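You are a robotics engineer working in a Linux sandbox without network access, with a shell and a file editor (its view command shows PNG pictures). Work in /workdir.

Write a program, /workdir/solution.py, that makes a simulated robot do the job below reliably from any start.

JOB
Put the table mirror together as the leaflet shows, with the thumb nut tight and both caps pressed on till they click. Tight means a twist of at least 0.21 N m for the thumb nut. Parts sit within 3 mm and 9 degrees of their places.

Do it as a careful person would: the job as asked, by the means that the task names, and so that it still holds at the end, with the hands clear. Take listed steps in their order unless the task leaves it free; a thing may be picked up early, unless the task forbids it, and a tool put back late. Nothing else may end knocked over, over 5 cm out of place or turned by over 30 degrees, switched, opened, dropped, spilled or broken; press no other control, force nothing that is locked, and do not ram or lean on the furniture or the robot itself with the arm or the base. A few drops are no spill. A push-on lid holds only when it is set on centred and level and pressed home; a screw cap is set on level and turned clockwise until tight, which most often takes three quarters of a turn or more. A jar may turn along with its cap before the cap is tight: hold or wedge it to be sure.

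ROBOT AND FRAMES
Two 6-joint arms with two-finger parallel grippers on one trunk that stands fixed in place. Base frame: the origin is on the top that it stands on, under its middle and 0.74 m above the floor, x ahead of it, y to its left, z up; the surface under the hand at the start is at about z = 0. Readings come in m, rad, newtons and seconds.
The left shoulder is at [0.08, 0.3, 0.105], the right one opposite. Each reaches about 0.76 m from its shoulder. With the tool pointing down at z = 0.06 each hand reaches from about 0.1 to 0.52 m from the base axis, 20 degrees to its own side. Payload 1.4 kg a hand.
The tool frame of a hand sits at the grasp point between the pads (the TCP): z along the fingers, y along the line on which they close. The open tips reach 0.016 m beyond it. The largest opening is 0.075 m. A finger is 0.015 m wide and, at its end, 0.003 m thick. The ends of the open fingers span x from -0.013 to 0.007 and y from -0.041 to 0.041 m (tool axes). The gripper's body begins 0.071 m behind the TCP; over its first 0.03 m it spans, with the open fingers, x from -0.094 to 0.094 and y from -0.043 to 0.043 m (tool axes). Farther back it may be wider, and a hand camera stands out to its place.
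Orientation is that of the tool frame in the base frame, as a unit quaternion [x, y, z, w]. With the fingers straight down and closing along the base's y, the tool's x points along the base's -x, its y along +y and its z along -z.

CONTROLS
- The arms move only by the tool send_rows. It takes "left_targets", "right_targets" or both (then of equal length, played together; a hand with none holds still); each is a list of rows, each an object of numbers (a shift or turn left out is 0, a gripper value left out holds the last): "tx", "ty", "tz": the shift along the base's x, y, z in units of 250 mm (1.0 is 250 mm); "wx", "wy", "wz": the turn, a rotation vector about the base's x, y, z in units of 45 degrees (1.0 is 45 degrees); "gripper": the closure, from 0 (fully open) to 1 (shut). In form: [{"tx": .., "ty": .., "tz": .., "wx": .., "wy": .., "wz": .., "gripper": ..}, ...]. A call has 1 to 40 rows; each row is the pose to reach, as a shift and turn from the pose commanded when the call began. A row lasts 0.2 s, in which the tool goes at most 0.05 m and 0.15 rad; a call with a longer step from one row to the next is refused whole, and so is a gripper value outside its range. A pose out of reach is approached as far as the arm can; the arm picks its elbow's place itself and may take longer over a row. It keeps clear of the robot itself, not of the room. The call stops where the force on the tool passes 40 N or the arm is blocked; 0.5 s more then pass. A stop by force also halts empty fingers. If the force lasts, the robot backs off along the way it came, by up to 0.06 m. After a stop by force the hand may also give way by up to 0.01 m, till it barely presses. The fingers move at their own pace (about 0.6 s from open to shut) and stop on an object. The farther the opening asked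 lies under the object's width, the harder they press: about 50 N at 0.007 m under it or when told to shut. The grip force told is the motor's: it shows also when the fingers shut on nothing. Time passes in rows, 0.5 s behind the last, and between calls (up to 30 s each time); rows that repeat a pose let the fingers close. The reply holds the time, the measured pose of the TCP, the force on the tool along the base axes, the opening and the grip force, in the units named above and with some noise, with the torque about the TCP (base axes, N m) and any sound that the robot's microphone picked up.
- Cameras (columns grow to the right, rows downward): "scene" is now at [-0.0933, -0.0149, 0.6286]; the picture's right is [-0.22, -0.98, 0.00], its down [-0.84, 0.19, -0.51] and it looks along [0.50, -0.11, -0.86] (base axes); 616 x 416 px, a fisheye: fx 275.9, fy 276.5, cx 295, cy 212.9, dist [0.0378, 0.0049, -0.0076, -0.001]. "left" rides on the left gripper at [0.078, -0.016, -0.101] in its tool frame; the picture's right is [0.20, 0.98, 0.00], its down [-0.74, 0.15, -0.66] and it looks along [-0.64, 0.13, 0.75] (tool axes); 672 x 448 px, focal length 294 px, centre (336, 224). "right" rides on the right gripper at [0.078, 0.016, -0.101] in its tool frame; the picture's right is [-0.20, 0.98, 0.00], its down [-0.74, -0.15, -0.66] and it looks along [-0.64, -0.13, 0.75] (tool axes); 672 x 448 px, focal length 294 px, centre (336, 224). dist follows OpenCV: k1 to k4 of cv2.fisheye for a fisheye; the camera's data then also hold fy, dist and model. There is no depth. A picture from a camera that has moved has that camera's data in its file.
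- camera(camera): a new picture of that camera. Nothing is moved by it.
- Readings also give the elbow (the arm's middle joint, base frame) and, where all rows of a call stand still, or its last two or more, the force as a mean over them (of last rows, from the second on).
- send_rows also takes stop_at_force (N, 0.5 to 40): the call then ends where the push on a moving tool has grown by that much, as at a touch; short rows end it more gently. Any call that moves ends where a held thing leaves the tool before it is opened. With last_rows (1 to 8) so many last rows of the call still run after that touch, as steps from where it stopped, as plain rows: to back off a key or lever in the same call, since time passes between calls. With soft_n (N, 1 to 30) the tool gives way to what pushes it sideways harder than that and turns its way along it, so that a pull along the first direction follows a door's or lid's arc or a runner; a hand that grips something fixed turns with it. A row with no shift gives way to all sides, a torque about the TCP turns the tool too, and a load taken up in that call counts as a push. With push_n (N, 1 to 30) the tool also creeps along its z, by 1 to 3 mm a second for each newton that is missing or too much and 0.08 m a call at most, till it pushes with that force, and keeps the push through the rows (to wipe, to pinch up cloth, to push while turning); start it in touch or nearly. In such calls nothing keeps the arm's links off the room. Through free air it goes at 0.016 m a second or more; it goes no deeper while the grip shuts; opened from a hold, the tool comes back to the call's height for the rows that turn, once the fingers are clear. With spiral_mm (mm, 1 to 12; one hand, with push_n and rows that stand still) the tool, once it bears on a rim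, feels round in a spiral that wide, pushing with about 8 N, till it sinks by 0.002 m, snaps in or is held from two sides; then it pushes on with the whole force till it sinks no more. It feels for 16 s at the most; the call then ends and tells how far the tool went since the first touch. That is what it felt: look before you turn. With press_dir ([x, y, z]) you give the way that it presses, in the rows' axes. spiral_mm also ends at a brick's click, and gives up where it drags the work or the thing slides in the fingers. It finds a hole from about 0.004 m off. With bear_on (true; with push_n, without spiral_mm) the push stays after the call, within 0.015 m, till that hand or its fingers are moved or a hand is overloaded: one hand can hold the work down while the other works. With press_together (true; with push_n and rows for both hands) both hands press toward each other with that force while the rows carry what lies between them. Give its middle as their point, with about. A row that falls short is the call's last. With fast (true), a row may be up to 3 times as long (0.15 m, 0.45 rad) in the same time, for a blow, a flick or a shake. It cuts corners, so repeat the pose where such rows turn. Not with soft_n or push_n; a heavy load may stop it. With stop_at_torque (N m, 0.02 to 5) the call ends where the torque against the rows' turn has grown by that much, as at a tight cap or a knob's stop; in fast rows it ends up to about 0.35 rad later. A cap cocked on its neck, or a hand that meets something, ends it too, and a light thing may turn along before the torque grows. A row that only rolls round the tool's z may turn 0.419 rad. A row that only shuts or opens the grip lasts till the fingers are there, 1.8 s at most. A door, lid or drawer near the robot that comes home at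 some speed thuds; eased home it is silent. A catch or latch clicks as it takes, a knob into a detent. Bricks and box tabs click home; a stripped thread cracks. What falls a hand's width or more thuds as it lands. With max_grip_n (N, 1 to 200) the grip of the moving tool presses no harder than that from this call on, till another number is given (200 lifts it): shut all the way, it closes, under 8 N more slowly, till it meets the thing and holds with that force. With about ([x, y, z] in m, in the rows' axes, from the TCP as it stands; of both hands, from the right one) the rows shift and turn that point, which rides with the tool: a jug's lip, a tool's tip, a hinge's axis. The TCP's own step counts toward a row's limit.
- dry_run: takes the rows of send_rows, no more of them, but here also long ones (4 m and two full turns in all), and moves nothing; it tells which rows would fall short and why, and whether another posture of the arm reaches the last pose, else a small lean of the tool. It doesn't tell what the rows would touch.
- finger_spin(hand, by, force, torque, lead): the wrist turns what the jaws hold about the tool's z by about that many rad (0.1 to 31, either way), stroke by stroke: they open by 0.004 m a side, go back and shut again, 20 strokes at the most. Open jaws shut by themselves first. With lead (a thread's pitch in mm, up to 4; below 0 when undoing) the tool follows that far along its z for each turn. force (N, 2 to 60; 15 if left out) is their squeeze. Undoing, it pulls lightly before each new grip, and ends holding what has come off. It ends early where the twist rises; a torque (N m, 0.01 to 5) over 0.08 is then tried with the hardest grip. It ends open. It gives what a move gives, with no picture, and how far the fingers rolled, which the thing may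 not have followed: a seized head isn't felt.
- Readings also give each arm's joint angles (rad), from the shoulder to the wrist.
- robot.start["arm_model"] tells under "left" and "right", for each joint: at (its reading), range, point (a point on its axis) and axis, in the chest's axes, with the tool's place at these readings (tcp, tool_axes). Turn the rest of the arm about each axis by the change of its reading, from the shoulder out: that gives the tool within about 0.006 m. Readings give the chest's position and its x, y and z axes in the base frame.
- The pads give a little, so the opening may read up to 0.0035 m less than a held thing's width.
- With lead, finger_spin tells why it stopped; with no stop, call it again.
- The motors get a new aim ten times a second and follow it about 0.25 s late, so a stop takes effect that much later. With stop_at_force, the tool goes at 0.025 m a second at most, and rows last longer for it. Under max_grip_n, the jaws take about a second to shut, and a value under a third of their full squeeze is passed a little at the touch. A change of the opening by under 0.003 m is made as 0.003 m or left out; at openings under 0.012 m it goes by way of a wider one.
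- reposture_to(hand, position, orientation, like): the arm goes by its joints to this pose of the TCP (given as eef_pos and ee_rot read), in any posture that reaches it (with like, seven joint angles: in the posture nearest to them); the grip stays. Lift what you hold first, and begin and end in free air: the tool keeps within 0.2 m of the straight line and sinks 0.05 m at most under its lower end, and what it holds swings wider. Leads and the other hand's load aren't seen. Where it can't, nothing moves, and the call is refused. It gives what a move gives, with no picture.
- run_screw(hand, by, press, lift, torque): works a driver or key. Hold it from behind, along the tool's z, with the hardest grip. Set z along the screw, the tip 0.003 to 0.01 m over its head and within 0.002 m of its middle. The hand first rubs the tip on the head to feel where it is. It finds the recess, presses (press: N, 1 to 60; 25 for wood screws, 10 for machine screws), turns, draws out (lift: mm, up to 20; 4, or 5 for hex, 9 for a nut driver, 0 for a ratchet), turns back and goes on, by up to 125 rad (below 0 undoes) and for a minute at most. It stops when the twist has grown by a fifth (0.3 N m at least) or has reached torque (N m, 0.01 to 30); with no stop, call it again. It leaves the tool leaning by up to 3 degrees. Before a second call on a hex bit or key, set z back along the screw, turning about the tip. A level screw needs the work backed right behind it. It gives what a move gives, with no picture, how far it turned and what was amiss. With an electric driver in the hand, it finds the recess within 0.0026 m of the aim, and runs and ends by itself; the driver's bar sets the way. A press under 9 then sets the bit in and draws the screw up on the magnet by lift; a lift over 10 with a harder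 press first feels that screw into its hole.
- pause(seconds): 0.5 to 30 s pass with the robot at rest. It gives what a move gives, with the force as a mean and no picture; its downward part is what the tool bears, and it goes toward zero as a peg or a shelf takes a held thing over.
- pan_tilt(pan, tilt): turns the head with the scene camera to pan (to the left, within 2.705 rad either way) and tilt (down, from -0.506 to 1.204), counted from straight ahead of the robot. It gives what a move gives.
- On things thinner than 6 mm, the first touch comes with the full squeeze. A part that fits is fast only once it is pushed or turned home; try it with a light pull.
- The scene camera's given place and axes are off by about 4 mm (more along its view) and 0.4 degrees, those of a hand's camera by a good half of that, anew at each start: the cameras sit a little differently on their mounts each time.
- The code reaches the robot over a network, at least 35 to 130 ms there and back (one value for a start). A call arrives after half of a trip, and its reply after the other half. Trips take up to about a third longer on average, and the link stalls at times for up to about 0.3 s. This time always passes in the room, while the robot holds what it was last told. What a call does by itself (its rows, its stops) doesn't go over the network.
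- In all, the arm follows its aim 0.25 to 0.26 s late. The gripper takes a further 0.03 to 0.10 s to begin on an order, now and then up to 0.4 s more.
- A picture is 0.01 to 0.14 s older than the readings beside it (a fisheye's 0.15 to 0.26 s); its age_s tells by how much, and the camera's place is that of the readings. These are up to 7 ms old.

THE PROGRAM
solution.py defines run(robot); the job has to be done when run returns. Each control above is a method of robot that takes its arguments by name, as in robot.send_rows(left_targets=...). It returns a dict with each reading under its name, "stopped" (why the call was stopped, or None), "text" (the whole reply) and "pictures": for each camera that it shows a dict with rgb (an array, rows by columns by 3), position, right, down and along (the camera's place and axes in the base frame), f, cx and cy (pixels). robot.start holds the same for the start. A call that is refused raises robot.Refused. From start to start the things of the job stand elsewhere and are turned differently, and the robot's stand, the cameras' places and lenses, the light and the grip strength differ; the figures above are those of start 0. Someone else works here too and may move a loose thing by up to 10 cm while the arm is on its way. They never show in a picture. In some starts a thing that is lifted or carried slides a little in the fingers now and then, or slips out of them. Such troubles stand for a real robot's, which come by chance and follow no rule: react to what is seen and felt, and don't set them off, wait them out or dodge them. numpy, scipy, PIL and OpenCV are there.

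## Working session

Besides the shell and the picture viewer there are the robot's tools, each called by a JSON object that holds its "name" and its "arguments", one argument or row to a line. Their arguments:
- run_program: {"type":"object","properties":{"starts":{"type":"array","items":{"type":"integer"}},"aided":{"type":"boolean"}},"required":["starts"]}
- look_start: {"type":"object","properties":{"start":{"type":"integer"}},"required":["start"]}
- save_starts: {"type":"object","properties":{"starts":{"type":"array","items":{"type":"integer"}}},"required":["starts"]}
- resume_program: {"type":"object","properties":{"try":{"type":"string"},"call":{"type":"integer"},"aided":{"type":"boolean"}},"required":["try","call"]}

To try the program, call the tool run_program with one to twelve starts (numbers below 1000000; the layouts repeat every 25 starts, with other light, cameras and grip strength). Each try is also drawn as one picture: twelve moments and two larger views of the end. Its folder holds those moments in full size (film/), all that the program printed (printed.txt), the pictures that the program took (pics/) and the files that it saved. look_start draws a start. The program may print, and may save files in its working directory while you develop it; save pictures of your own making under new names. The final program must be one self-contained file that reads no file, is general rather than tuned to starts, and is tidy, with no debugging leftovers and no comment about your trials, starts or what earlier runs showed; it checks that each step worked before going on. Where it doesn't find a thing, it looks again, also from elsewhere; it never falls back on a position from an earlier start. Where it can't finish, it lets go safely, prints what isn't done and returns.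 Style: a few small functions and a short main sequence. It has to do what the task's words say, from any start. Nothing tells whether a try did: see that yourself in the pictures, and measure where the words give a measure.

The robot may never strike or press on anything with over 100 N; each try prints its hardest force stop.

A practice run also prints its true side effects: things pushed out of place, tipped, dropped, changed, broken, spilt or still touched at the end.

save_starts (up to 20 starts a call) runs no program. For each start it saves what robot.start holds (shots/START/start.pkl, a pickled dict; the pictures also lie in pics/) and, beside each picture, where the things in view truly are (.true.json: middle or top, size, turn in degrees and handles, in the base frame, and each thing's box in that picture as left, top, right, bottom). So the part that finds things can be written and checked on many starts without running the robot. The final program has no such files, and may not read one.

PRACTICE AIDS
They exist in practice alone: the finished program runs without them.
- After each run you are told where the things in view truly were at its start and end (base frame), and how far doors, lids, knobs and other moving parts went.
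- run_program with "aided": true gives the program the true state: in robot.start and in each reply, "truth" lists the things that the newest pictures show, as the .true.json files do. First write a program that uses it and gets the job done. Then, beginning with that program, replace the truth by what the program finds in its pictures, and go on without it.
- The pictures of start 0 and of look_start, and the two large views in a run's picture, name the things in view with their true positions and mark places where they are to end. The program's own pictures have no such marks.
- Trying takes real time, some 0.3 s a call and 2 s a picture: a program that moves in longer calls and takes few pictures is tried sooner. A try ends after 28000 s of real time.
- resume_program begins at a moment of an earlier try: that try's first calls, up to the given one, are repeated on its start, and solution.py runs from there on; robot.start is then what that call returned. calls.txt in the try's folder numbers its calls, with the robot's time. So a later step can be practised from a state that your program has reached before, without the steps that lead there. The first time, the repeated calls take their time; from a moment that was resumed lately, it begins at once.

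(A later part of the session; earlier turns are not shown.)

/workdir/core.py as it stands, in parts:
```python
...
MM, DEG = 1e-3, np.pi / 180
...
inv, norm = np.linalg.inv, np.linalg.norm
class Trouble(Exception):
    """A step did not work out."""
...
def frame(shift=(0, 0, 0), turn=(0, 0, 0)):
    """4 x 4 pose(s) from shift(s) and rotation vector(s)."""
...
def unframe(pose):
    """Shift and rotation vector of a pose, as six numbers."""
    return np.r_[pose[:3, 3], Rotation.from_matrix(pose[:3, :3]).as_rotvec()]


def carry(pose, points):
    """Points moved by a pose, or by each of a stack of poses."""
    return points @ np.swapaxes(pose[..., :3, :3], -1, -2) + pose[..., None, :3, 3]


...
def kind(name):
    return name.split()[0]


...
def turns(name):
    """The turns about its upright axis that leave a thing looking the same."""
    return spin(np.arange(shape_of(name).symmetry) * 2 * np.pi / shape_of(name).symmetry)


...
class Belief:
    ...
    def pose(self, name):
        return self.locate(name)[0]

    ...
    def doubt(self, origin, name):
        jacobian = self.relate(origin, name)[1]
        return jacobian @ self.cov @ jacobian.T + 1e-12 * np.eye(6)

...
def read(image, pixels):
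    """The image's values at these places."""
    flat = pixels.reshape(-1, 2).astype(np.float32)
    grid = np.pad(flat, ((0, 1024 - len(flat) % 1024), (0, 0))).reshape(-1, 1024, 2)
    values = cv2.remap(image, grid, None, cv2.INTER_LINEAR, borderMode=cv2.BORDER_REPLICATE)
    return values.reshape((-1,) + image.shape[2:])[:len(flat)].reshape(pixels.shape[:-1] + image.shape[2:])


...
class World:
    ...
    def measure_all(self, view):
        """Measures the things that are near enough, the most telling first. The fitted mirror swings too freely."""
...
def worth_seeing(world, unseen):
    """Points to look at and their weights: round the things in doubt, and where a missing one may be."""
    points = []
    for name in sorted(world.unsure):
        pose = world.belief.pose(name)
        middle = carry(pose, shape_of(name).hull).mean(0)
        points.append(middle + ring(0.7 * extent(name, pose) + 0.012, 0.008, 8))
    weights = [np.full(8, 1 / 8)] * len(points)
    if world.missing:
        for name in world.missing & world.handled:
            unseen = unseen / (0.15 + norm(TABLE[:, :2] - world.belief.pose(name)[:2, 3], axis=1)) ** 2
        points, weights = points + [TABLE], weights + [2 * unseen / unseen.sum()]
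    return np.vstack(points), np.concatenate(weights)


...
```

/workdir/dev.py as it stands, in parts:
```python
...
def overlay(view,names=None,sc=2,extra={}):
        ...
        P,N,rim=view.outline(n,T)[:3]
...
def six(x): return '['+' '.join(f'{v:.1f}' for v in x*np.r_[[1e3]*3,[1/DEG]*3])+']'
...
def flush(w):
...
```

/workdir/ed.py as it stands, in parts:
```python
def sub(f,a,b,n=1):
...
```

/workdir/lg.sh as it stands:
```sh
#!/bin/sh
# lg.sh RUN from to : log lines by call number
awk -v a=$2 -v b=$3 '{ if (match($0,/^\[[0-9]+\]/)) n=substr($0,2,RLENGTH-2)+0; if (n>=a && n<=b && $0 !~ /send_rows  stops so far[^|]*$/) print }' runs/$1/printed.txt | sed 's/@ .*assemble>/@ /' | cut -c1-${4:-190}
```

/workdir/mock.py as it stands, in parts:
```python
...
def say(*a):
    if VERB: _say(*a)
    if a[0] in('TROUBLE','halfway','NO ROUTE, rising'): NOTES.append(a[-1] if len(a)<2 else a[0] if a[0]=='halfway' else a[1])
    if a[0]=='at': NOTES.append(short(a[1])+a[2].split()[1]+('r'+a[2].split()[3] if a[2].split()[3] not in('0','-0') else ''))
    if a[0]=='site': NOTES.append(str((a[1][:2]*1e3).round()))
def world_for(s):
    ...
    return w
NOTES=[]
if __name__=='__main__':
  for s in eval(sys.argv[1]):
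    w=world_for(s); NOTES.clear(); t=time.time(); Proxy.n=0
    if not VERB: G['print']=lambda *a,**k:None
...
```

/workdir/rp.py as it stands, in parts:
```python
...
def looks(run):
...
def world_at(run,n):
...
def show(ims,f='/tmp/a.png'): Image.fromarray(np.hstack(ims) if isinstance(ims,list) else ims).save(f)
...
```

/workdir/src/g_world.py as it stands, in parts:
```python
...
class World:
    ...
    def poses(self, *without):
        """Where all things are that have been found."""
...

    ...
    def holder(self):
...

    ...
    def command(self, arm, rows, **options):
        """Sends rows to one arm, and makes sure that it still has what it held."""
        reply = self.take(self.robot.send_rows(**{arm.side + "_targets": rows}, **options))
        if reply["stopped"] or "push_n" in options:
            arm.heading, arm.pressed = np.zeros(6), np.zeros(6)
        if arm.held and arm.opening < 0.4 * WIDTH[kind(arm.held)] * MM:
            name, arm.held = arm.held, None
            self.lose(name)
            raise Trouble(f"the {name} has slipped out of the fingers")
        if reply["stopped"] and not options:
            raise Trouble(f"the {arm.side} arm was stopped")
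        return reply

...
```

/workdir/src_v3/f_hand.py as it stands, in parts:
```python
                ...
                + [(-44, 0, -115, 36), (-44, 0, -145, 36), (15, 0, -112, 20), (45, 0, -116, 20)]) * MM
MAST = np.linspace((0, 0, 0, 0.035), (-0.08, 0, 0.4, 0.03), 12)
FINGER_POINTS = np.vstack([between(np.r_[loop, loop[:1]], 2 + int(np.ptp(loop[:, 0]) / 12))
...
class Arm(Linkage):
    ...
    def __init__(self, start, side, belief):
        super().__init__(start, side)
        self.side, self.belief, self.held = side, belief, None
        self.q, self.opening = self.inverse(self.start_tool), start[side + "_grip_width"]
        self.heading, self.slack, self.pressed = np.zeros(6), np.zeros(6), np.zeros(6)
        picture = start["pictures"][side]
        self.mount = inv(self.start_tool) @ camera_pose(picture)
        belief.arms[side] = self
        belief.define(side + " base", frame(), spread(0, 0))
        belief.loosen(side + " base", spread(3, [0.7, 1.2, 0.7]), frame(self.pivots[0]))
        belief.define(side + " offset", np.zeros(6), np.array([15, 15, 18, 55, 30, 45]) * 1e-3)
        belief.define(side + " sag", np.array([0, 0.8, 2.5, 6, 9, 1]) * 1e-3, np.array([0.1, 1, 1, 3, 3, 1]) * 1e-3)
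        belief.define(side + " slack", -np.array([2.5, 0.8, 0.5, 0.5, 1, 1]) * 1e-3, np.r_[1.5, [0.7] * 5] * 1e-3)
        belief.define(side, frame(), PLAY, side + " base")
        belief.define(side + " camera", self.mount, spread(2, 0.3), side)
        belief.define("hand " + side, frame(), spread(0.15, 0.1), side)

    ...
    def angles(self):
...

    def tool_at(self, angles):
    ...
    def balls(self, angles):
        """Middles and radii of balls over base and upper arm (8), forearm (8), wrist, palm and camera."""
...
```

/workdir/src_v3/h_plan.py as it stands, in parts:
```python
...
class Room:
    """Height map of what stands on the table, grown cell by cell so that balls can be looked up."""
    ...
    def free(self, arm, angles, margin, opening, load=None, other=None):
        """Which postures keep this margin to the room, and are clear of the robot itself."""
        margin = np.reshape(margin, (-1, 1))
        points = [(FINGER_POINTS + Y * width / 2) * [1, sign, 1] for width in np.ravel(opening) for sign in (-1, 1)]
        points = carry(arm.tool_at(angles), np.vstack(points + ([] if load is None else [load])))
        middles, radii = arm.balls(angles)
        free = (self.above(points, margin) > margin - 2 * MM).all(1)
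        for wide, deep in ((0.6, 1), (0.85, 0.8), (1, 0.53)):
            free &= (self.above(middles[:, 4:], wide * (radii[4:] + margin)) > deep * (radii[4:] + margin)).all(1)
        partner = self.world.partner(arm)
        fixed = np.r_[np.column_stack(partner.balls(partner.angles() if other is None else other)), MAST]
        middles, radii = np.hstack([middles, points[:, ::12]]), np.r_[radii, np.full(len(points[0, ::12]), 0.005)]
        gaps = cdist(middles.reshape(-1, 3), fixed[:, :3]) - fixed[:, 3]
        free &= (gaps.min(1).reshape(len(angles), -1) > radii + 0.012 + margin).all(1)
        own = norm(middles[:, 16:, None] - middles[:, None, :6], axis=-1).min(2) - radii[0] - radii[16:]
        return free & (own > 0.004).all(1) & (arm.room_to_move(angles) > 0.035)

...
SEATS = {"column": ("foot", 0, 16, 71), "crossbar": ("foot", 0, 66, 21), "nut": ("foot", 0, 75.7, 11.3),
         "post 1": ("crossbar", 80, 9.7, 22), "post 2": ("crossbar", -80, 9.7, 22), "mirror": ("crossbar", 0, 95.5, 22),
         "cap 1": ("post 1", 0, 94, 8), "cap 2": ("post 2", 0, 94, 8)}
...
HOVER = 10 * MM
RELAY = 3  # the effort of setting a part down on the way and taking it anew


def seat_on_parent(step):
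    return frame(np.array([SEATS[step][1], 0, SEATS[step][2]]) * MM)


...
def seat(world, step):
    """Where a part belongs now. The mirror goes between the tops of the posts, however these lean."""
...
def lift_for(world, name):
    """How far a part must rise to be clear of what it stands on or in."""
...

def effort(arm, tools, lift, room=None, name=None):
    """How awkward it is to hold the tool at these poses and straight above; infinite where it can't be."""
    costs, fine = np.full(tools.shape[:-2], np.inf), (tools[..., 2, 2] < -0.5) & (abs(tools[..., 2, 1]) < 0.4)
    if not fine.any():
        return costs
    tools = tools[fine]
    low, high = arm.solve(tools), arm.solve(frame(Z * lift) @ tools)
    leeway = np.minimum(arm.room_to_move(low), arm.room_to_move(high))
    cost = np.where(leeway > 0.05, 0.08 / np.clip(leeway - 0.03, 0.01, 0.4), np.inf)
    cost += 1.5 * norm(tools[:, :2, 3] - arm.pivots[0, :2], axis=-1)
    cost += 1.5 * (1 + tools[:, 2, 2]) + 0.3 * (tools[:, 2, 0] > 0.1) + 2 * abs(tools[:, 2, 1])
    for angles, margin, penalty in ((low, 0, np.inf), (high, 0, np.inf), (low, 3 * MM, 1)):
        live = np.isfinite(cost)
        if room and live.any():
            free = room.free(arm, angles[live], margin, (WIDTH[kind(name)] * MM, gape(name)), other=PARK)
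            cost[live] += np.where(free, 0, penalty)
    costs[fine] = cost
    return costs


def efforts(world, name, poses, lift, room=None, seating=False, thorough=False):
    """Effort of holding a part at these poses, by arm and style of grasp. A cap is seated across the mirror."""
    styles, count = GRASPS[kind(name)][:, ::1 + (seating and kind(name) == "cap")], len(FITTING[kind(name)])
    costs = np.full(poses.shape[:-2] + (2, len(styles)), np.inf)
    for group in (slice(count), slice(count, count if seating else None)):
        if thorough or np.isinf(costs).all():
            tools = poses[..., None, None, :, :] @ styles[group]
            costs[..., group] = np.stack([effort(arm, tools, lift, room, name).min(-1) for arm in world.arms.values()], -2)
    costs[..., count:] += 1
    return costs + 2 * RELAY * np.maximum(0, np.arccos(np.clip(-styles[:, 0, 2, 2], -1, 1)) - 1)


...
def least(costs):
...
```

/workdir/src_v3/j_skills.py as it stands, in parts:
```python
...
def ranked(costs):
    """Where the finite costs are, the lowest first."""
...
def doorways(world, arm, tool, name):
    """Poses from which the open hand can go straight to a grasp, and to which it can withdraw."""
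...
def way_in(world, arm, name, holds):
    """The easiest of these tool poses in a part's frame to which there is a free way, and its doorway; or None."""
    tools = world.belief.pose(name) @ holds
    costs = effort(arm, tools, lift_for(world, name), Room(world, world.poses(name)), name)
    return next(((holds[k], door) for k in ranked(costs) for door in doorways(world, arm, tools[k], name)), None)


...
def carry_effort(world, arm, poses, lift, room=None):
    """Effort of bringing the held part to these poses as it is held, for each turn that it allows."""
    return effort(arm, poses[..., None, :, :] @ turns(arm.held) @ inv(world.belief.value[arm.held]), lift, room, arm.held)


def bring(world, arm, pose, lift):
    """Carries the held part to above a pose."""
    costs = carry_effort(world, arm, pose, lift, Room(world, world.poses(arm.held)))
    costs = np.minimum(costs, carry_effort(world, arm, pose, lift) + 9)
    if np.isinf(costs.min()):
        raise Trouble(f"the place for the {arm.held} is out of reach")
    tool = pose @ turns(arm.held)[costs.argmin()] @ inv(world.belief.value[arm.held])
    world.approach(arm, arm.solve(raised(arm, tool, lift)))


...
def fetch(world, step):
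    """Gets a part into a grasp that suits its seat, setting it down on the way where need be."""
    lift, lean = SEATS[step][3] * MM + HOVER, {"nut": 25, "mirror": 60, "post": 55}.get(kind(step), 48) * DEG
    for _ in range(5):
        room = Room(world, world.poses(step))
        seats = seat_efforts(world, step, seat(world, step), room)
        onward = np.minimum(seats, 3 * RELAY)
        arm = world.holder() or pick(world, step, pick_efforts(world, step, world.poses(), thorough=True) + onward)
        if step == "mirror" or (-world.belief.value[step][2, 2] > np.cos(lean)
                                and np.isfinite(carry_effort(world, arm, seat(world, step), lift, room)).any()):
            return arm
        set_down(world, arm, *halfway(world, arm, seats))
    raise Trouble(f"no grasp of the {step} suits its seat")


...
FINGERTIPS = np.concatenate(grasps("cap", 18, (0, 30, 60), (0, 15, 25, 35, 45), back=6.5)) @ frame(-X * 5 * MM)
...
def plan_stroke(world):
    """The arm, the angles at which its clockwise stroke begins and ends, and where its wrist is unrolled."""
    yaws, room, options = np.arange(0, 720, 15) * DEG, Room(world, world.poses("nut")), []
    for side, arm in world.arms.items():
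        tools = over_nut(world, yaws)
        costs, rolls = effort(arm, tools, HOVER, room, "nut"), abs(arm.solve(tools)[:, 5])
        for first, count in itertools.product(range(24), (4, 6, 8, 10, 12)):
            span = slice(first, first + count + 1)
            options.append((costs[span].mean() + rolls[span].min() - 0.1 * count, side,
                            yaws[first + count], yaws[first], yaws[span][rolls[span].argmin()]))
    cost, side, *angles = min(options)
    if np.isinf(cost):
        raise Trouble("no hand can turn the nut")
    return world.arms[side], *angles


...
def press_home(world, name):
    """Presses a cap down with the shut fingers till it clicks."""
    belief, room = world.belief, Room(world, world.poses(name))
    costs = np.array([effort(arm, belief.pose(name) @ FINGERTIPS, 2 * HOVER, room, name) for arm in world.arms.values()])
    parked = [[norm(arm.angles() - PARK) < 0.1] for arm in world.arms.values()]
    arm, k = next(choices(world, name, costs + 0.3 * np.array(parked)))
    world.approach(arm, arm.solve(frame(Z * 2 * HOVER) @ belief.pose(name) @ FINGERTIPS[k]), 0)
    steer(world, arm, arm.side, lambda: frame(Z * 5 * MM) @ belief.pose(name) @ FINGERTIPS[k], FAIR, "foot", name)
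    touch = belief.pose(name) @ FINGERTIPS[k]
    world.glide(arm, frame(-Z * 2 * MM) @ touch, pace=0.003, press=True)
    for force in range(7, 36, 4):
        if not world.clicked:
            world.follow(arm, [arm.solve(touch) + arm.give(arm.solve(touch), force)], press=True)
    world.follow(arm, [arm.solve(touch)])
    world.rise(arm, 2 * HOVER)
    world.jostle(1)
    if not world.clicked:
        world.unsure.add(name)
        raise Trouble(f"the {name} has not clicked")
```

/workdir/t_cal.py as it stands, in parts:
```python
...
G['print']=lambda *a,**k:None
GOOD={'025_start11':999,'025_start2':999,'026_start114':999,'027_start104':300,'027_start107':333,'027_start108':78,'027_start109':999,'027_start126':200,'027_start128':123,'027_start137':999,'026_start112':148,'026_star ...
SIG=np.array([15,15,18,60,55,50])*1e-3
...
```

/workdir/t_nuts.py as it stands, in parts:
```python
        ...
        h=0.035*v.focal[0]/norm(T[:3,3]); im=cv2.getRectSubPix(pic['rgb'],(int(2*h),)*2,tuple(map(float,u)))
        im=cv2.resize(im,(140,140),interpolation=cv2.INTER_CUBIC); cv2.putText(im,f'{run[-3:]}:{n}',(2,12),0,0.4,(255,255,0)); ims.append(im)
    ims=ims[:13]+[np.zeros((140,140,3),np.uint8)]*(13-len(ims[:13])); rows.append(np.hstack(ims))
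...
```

```bash
cd /workdir; cat > t_caps.py <<'E'
from rp import *
ims=[]
for run,n in [('027_start137',337),('027_start137',368),('027_start109',371),('027_start109',446),('026_start114',317),('026_start114',408),('025_start11',319),('025_start11',355),('025_start2',322),('025_start2',360),('027_start104',312),('027_start107',340)]:
    n=max(k for k in looks(run) if k<=n); w,v=world_at(run,n); w.measure_all(v); flush(w)
    im=overlay(v,sc=2)[0:640,400:900]; im=cv2.resize(im,None,fx=0.66,fy=0.66,interpolation=cv2.INTER_AREA); cv2.putText(im,f'{run[-3:]}:{n}',(2,14),0,0.5,(255,255,0)); ims.append(im)
show(np.vstack([np.hstack(ims[:6]),np.hstack(ims[6:])]))
E
python t_caps.py | cut -c1-150; ./lg.sh 027_start109 365 420 170
```

```text
[333] look r cro 99/21.000000001 pos1 99/57.000000001 hol 91/116.000000001 cap1 95/65.000000001 cap2 96/89.000000001 | 
[367] look r pos2 98/90.000000001 foo 99/141.000000001 cro 99/41.000000001 cap2 92/57.000000001 col 78/39.000000001 nut 92/41.000000001 | 
[370] look r !pos1 8/165.000000001 p0.5 foo 95/167.000000001 cro 99/41.000000001 cap1 85/58.000000001 col 86/38.000000001 nut 88/42.000000001 | 
[445] look r cro 95/29.000000001 !pos2 55/55.000000001 p0.9 cap2 87/55.000000001 | 
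[317] look r pos1 98/135.000000001 foo 99/209.000000001 cro 99/29.000000001 cap1 90/49.000000001 !col 63/36.000000001 p0.0 nut 93/40.000000001 | 
[406] look r pos2 95/56.000000001 cap2 97/62.000000001 hol 96/98.000000001 | 
[318] look r pos1 96/137.000000001 foo 99/190.000000001 cro 99/34.000000001 cap1 92/54.000000001 !col 48/37.000000001 p0.0 nut 80/40.000000001 | 
[355] look l pos2 89/87.000000001 foo 97/152.000000001 cro 97/46.000000001 cap2 88/61.000000001 col 89/42.000000001 nut 96/41.000000001 | 
[322] look r pos1 93/110.000000001 foo 99/113.000000001 cro 92/45.000000001 !pos2 52/39.000000001 p0.7 cap1 91/51.000000001 col 86/47.000000001 nut 77
[357] look r cro 95/17.000000001 pos2 93/70.000000001 hol 98/90.000000001 cap2 85/27.000000001 | 
[311] look l !pos1 36/68.000000001 p0.7 cap1 75/48.000000001 | 
[338] look r cro 81/23.000000001 !pos2 27/56.000000001 p1.0 cap2 94/66.000000001 hol 82/110.000000001 | 
[365] look r rac 95/176 foo 91/140 !cro 65/33 p0.9 cap1 81/117 col 99/31 | 
[365] in hand cap 1 [0.6 -0.0 0.0 0.1 0.4 0.0] w21.8
[367] look r pos1 88/111 foo 99/114 cro 93/197 cap1 76/117 pos2 81/38 col 82/39 nut 82/34 | 
[370] look r !pos1 8/165 p0.5 foo 95/166 cro 83/127 cap1 68/117 col 87/38 nut 81/33 pos1 95/162 | 
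[371] steered cap 1 [0.3 0.4 1.9 0.6 0.1 -0.3] 5 calls
[374] lowered cap 1 [-1.4 2.5 8.3 1.4 0.6 0.2]
[375] send_rows  the right tool went since the first touch: [0.0002, 0.0003, -0.0007]
[376] look r pos1 71/132 foo 72/137 cro 71/111 cap1 68/98 col 75/48 !nut 64/35 p0.4 | 
[378] look r pos1 82/145 foo 91/144 cro 68/117 cap1 65/103 col 80/46 nut 73/32 | 
[381] look r pos1 69/91 foo 95/139 !cro 60/108 p0.8 cap1 64/118 pos2 84/20 col 80/46 nut 86/33 | 
[388] look r !pos1 58/87 p0.9 foo 67/144 !cro 61/116 p0.8 cap1 66/118 pos2 99/21 col 70/47 nut 73/34 pos1 94/166 | 
[392] steered cap 1 [0.3 -0.0 -1.0 0.0 -0.1 0.0] 15 calls
[395] lowered cap 1 [-2.4 3.2 8.6 1.6 0.8 0.3]
[396] send_rows  the right tool went since the first touch: [0.0002, 0.0007, 0.0006]
[397] look r pos1 93/110 foo 96/108 cro 90/166 pos2 77/34 cap1 65/112 col 78/49 !nut 28/38 p0.3 | 
[399] look r pos1 92/108 foo 98/112 cro 94/90 cap1 66/123 col 84/47 !nut 37/38 p0.3 | 
[406] look r pos1 93/162 foo 92/173 cro 72/117 cap1 66/122 col 91/38 nut 77/34 | 
[409] look r !pos1 16/91 p0.5 foo 93/155 cro 78/121 cap1 64/122 col 86/39 nut 81/34 pos1 89/91 | 
[410] steered cap 1 [0.2 -0.3 1.3 -0.1 0.1 -0.1] 12 calls
[414] lowered cap 1 [0.6 2.1 1.7 1.6 -0.5 0.3]
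[417] look r pos1 94/177 foo 94/149 cro 88/129 pos2 79/78 cap1 74/148 col 72/33 nut 75/29 | 
[417] released cap 1 post 1 [-1.1 1.0 0.5 0.1 -1.1 0.1]
[417] choice right 14 0.9
[419] look r pos1 90/182 foo 99/103 cro 87/177 pos2 91/93 cap1 78/157 col 82/39 nut 73/33 | 
```

View /tmp/a.png

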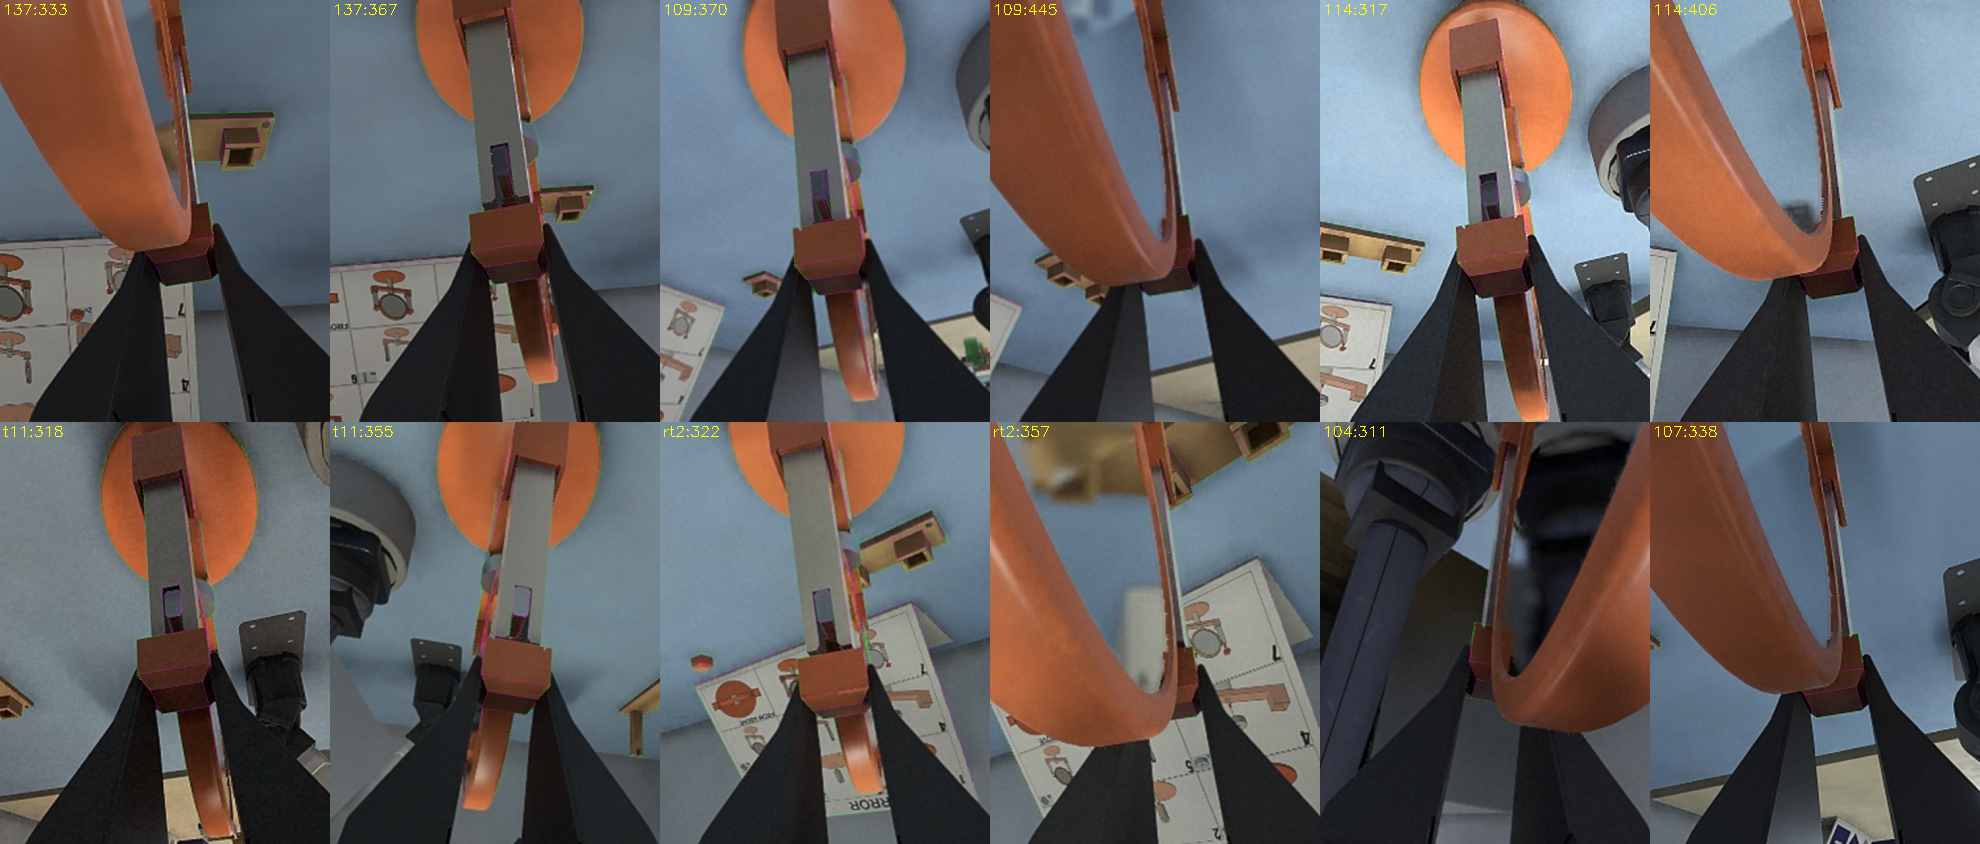

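```bash
cd /workdir; cat > t_h.py <<'E'
"""t_h.py RUN name n n ... : needed-look replay with crops round the tool"""
from rp import *
run,name=sys.argv[1:3]; ims=[]
for n in map(int,sys.argv[3:]):
    w,v=world_at(run,n); a=overlay(v,sc=4)[400:1100,1000:1500]; w.measure_all(v); flush(w); arm=w.arms[kind(v.camera)]
    print(six(unframe(w.belief.value[name])),six(np.sqrt(np.diag(w.belief.doubt(arm.side,name)))))
    ims.append(np.vstack([a,overlay(v,sc=4)[400:1100,1000:1500]]))
show(ims)
E
python t_h.py 027_start109 "cap 1" 365 367 370 378 | cut -c1-150
```

```text
[365] look r rac 98/176.000000001 foo 95/139.000000001 cro 76/34.000000001 cap1 89/120.000000001 col 99/31.000000001 | 
[6.7 -0.1 18.4 110.3 -110.2 -30.0] [0.2 0.7 0.4 0.7 0.4 0.5]
[367] look r pos1 90/115.000000001 foo 99/114.000000001 cro 97/97.000000001 cap1 94/67.000000001 pos2 91/38.000000001 col 85/39.000000001 nut 91/43.00
[6.7 -0.0 18.4 110.0 -110.1 -30.1] [0.2 0.7 0.4 0.7 0.4 0.5]
[370] look r !pos1 8/165.000000001 p0.5 foo 95/167.000000001 cro 99/41.000000001 cap1 85/58.000000001 col 86/38.000000001 nut 88/42.000000001 | 
[6.9 0.1 18.2 110.0 -110.0 -30.0] [0.2 0.6 0.4 0.6 0.4 0.5]
[378] look r pos1 86/145.000000001 foo 91/146.000000001 cro 99/43.000000001 cap1 84/45.000000001 col 81/46.000000001 nut 80/40.000000001 | 
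[6.8 -0.0 18.1 109.9 -109.8 -30.5] [0.2 0.6 0.3 0.6 0.4 0.5]
```

View /tmp/a.png

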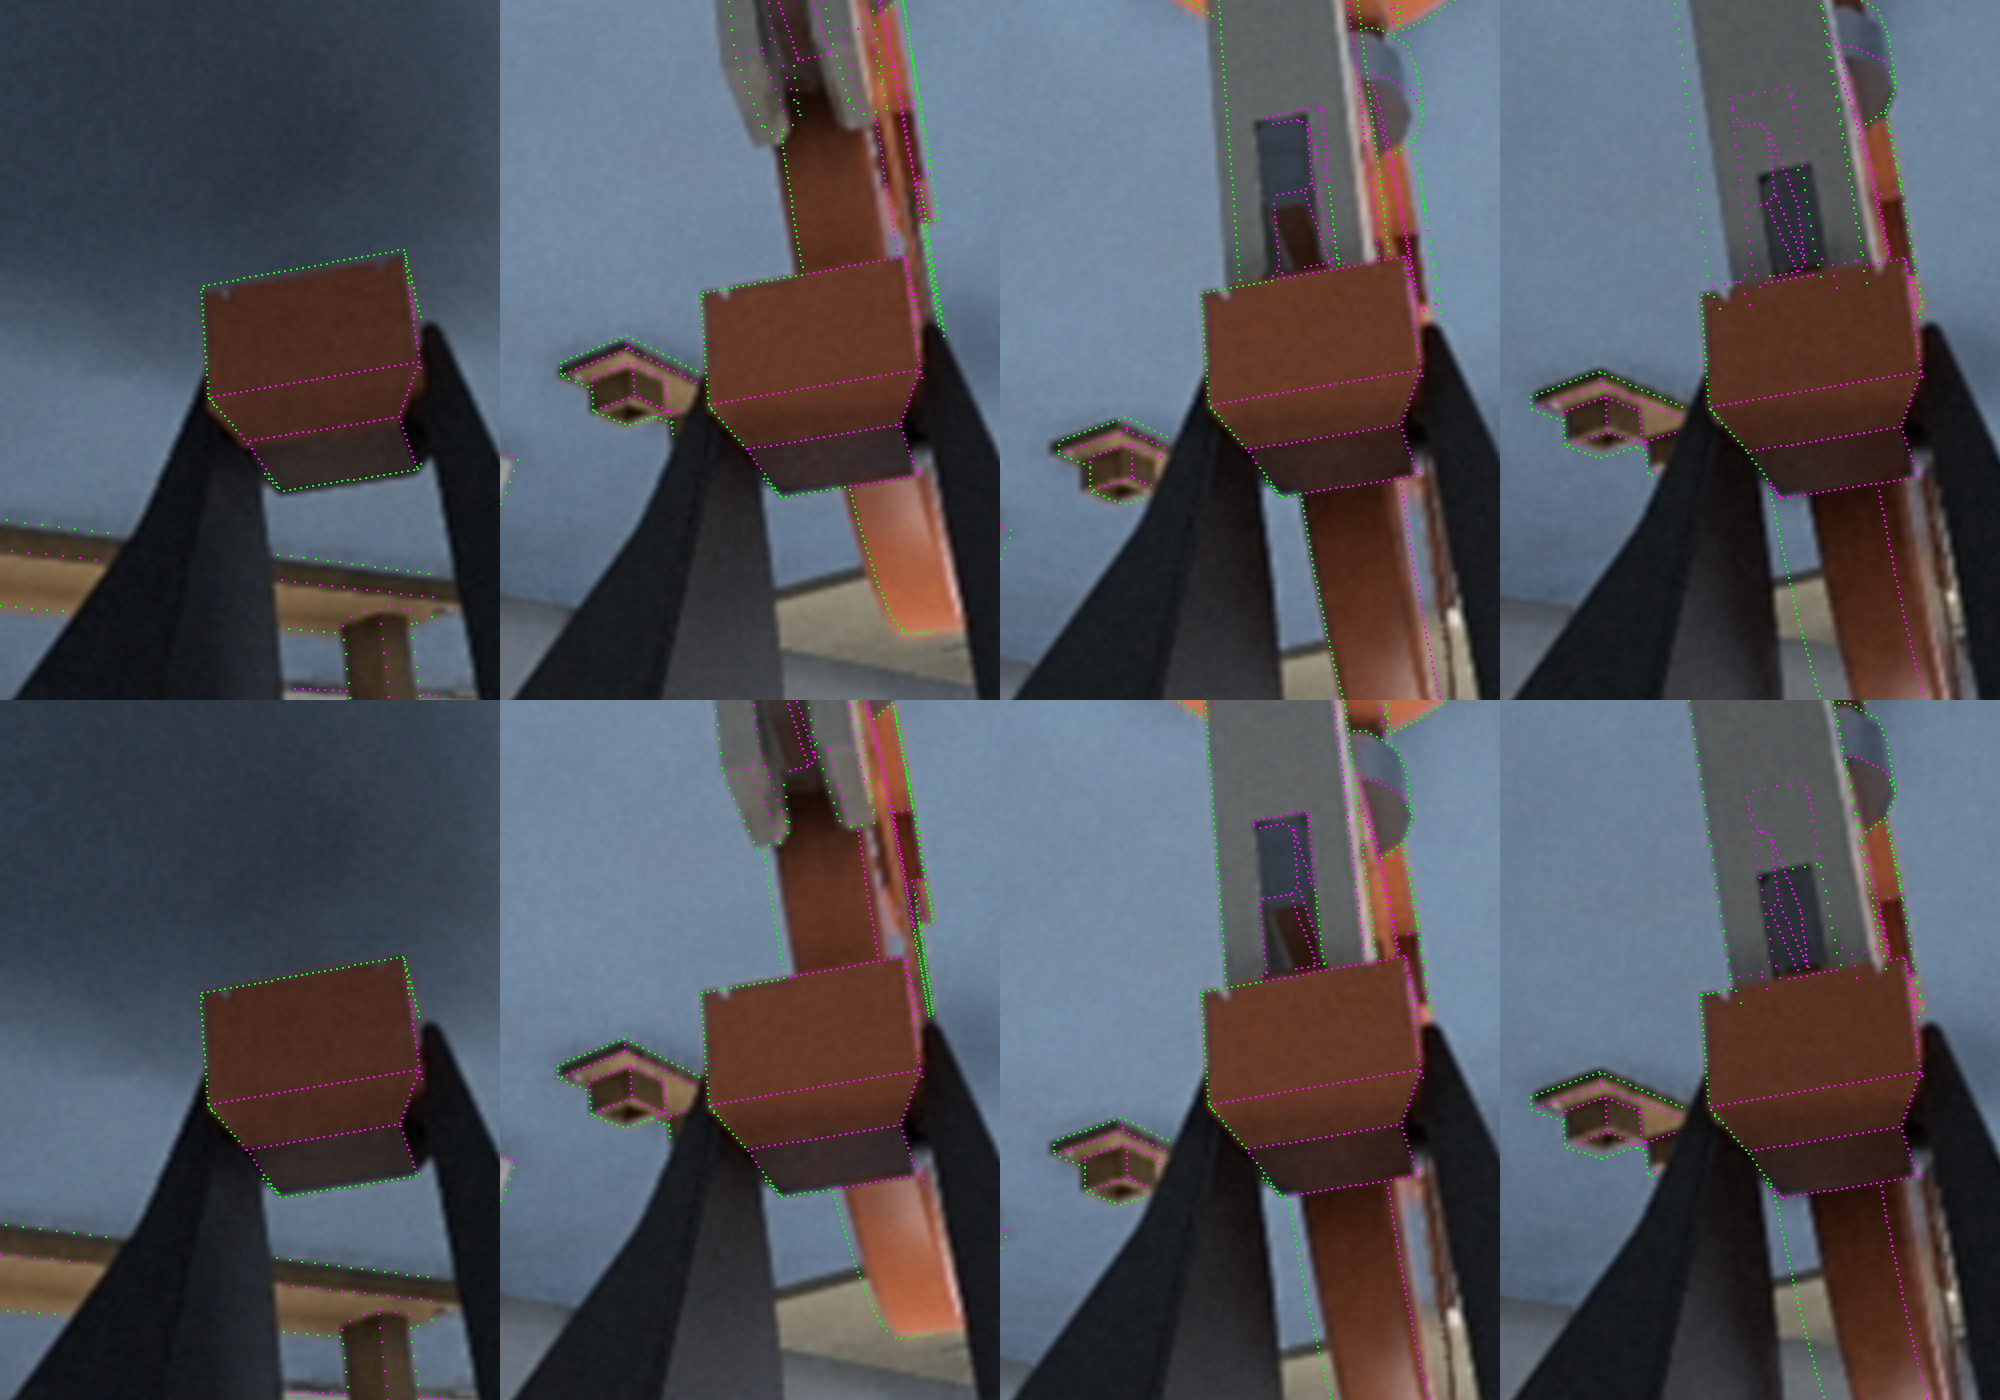

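```bash
cd /workdir; python - <<'E'
from ed import sub
# ---- self collision at full opening, snags
sub('f_hand.py','''MAST = np''','''# The robot keeps its body clear of the fingers as if they were fully open.
SPREAD = np.array([(x, y * sign, z) for x, y, z in ((-94, 64, -88), (-42, 64, -88), (10, 64, -88), (-64, 60, -50), (7, 60, -50),
                                                    (-15, 44, -10), (0, 40, 14)) for sign in (-1, 1)]) * MM
MAST = np''')
sub('h_plan.py','''        middles, radii = np.hstack([middles, points[:, ::12]]), np.r_[radii, np.full(len(points[0, ::12]), 0.005)]
''','''        points = np.hstack([carry(tools, SPREAD), points[:, ::12]])
        middles, radii = np.hstack([middles, points]), np.r_[radii, np.full(points.shape[1], 0.005)]
''')
sub('h_plan.py','''        points = carry(arm.tool_at(angles), np.vstack(points + ([] if load is None else [load])))
        middles, radii = arm.balls(angles)
''','''        tools, (middles, radii) = arm.tool_at(angles), arm.balls(angles)
        points = carry(tools, np.vstack(points + ([] if load is None else [load])))
''')
sub('h_plan.py','(own > 0.004)','(own > 0.002)')
sub('f_hand.py','''        self.side, self.belief, self.held = side, belief, None
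''','''        self.side, self.belief, self.held, self.snags = side, belief, None, []
''')
sub('g_world.py','''        if reply["stopped"] and not options:
            raise''','''        if reply["stopped"] and not options or "robot's body" in reply["text"]:
            arm.snags.append(arm.angles())
            raise''')
sub('h_plan.py','''def effort(arm, tools, lift, room=None, name=None):
    """How awkward it is to hold the tool at these poses and straight above; infinite where it can't be."""
''','''def effort(arm, name, poses, holds, lift, room=None):
    """How awkward it is to hold a part at these poses and straight above; infinite where it can't be."""
    tools = poses @ holds
''')
sub('h_plan.py','''    for angles, margin, penalty in''','''    cost += sum(3 * np.exp(-(norm(low - snag, axis=-1) / 0.4) ** 2) for snag in arm.snags)
    for angles, margin, penalty in''')
sub('h_plan.py','''    costs[fine] = cost
    return costs
''','''    costs[fine] = cost
    return costs + BLIND * (kind(name) == "cap") * (poses[..., 2, 3] > 0.1) * (holds[..., 0, 0] > 0.5)
''')
sub('h_plan.py','''            tools = poses[..., None, None, :, :] @ styles[group]
            costs[..., group] = np.stack([effort(arm, tools, lift, room, name).min(-1) for arm in world.arms.values()], -2)
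''','''            costs[..., group] = np.stack([effort(arm, name, poses[..., None, None, :, :], styles[group], lift, room).min(-1)
                                          for arm in world.arms.values()], -2)
''')
sub('h_plan.py','''taking it anew
''','''taking it anew
BLIND = 9  # the effort of working on a cap with the mirror between it and the camera
''')
sub('h_plan.py','''    return frame(np.array([SEATS[step][1], 0, SEATS[step][2]]) * MM)
''','''    """The x axes of the posts and caps point toward the mirror."""
    _, x, z, _ = SEATS[step]
    return frame(np.array([x, 0, z]) * MM, Z * np.pi * (x > 0))
''')
sub('j_skills.py','''    tools = world.belief.pose(name) @ holds
    costs = effort(arm, tools, lift_for(world, name), Room(world, world.poses(name)), name)
    return next(((holds[k], door) for k in ranked(costs) for door in doorways(world, arm, tools[k], name)), None)
''','''    pose = world.belief.pose(name)
    costs = effort(arm, name, pose, holds, lift_for(world, name), Room(world, world.poses(name)))
    return next(((holds[k], door) for k in ranked(costs) for door in doorways(world, arm, pose @ holds[k], name)), None)
''')
sub('j_skills.py','''    return effort(arm, poses[..., None, :, :] @ turns(arm.held) @ inv(world.belief.value[arm.held]), lift, room, arm.held)
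''','''    return effort(arm, arm.held, poses[..., None, :, :], turns(arm.held) @ inv(world.belief.value[arm.held]), lift, room)
''')
sub('j_skills.py','carry_effort(world, arm, pose, lift) + 9)','carry_effort(world, arm, pose, lift) + 2 * BLIND)')
sub('j_skills.py','effort(arm, tools, HOVER, room, "nut")','effort(arm, "nut", tools, frame(), HOVER, room)')
sub('j_skills.py','effort(arm, belief.pose(name) @ FINGERTIPS, 2 * HOVER, room, name)','effort(arm, name, belief.pose(name), FINGERTIPS, 2 * HOVER, room)')
sub('j_skills.py','''        onward = np.minimum(seats, 3 * RELAY)
''','''        if np.isinf(seats).all():
            raise Trouble(f"the seat of the {step} is out of reach")
        onward = np.minimum(seats, least(seats) + 1.5 * RELAY)
''')
sub('j_skills.py','''        if step == "mirror" or (-world.belief.value[step][2, 2] > np.cos(lean)
                                and np.isfinite(carry_effort(world, arm, seat(world, step), lift, room)).any()):
''','''        if step == "mirror" or (-world.belief.value[step][2, 2] > np.cos(lean)
                                and carry_effort(world, arm, seat(world, step), lift, room).min() < least(seats) + 2 * RELAY):
''')
s=open('mock.py').read()
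s=s.replace("    if a[0]=='site'","    if a[0]=='steered' and 'cap' in a[1] and W0[0].belief.pose(a[1])[2,3]>0.1: NOTES.append('IN' if (inv(seat(W0[0],a[1]))@W0[0].belief.pose(W0[0].holder().side))[0,0]>0 else 'out')\n    if a[0]=='site'").replace("NOTES=[]\n","NOTES=[]; W0=[]\n").replace("w=world_for(s);","w=world_for(s); W0[:]=[w];")
open('mock.py','w').write(s)
E
python build.py; export OMP_NUM_THREADS=1 OPENBLAS_NUM_THREADS=1; (timeout 570 python mock.py "range(0,25,2)" > /tmp/m0.txt 2>&1 & timeout 570 python mock.py "range(1,25,2)" > /tmp/m1.txt 2>&1; wait); cat /tmp/m0.txt /tmp/m1.txt | sort -n | cut -c1-250
```

```text
0 18s 340 MB 9 223 [100. -80.]|foo0|col15|cro12|nut0|nut0|pos115|pos225|mir35|cap115|halfway|cap122|out|cap230|out
1 17s 340 MB 9 185 [ 300. -120.]|foo0|col15|cro12|nut0|nut0|pos125|pos215|mir35|cap138|out|cap230|out
2 14s 344 MB 9 187 [140.  20.]|foo0|col15|cro0|nut0|nut0|pos115|pos215|mir40|cap130|out|cap222|out
3 16s 343 MB 9 185 [ 180. -100.]|foo0|col15|cro12|nut0|nut0|pos115|pos215|mir25|cap138|out|cap230|out
4 19s 346 MB 9 196 [120. -60.]|foo0|col15|cro-15|halfway|cro12|nut0|nut0|pos125|pos215|mir25|cap130|out|cap222|out
5 17s 346 MB 9 183 [120.  60.]|foo0|col15|cro12|nut0|nut0|pos115|pos215|mir25|cap122|out|cap238|out
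6 17s 348 MB 9 187 [140. -20.]|foo0|col15|cro12|nut0|nut0|pos115|pos225|mir40|cap138|out|cap230|out
7 20s 355 MB 9 196 [140. -20.]|foo0|col15|cro12|nut0|nut0|pos125|pos215|mir25|cap130|out|cap2-20|halfway|cap222|out
8 18s 351 MB 9 213 [100. -80.]|foo0|col15|cro12|nut0|nut0|pos115|pos225|mir25|cap122|out|cap230|out
9 25s 362 MB 9 194 [180.  60.]|foo0|col15|cro12|nut0|nut0|pos115|pos215|mir25|cap130|out|cap215|halfway|cap230|out
10 21s 353 MB 9 187 [220. -60.]|foo0|col15|cro-30|nut0|nut0|pos125|pos215|no free way to the mirror|mir15|cap130|out|cap245|out
11 18s 362 MB 9 184 [120.  60.]|foo0|col15|cro0|nut0|nut0|pos115|pos215|mir25|cap130|out|cap222|out
12 19s 353 MB 9 196 [200. -60.]|foo0|col15|cro12|nut43|halfway|nut0|nut0|pos115|pos215|mir35|cap130|out|cap222|out
13 21s 362 MB 9 194 [120. -60.]|foo0|col15|cro12|nut0|nut0|pos115|pos215|mir40|cap130|out|cap215|halfway|cap230|out
14 23s 353 MB 9 196 [120. -60.]|foo0|col15|cro12|nut0|nut0|pos115|pos215|mir45|cap130|out|cap245r13|halfway|NO ROUTE, rising|NO ROUTE, rising|cap222|out
15 18s 362 MB 9 194 [120. -60.]|foo0|col15|cro12|nut0|nut0|pos115|pos215|mir35|cap130|out|cap215|halfway|cap222|out
16 15s 353 MB 9 185 [120. -60.]|foo0|col15|cro0|nut0|nut0|pos115|pos225|mir25|cap130|out|cap230|out
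17 21s 362 MB 9 196 [220. -20.]|foo0|col15|cro0|nut20|nut0|pos115|pos215|mir40|cap130|out|cap215|halfway|cap230|out
18 16s 353 MB 9 184 [120. -60.]|foo20|col15|cro0|nut0|nut0|pos125|pos215|mir45|cap130|out|cap222|out
19 17s 362 MB 9 187 [140. -40.]|foo0|col15|cro12|nut20|nut0|pos115|pos225|mir40|cap138|out|cap230|out
20 17s 353 MB 9 183 [180.  60.]|foo0|col15|cro12|nut0|nut0|pos115|pos215|mir25|cap130|out|cap230|out
21 16s 362 MB 9 187 [140.  40.]|foo0|col15|cro12|nut0|nut0|pos115|pos215|mir25|cap145|out|cap222|out
22 17s 356 MB 9 187 [ 120. -100.]|foo0|col15|cro12|nut0|nut0|pos115|pos225|mir25|cap138|out|cap230|out
23 17s 362 MB 9 187 [140.   0.]|foo0|col15|cro12|nut0|nut0|pos115|pos215|mir25|cap130|out|cap222|out
24 14s 358 MB 9 187 [140. -40.]|foo0|col15|cro12|nut0|nut0|pos115|pos225|mir40|cap122|out|cap230|out
```

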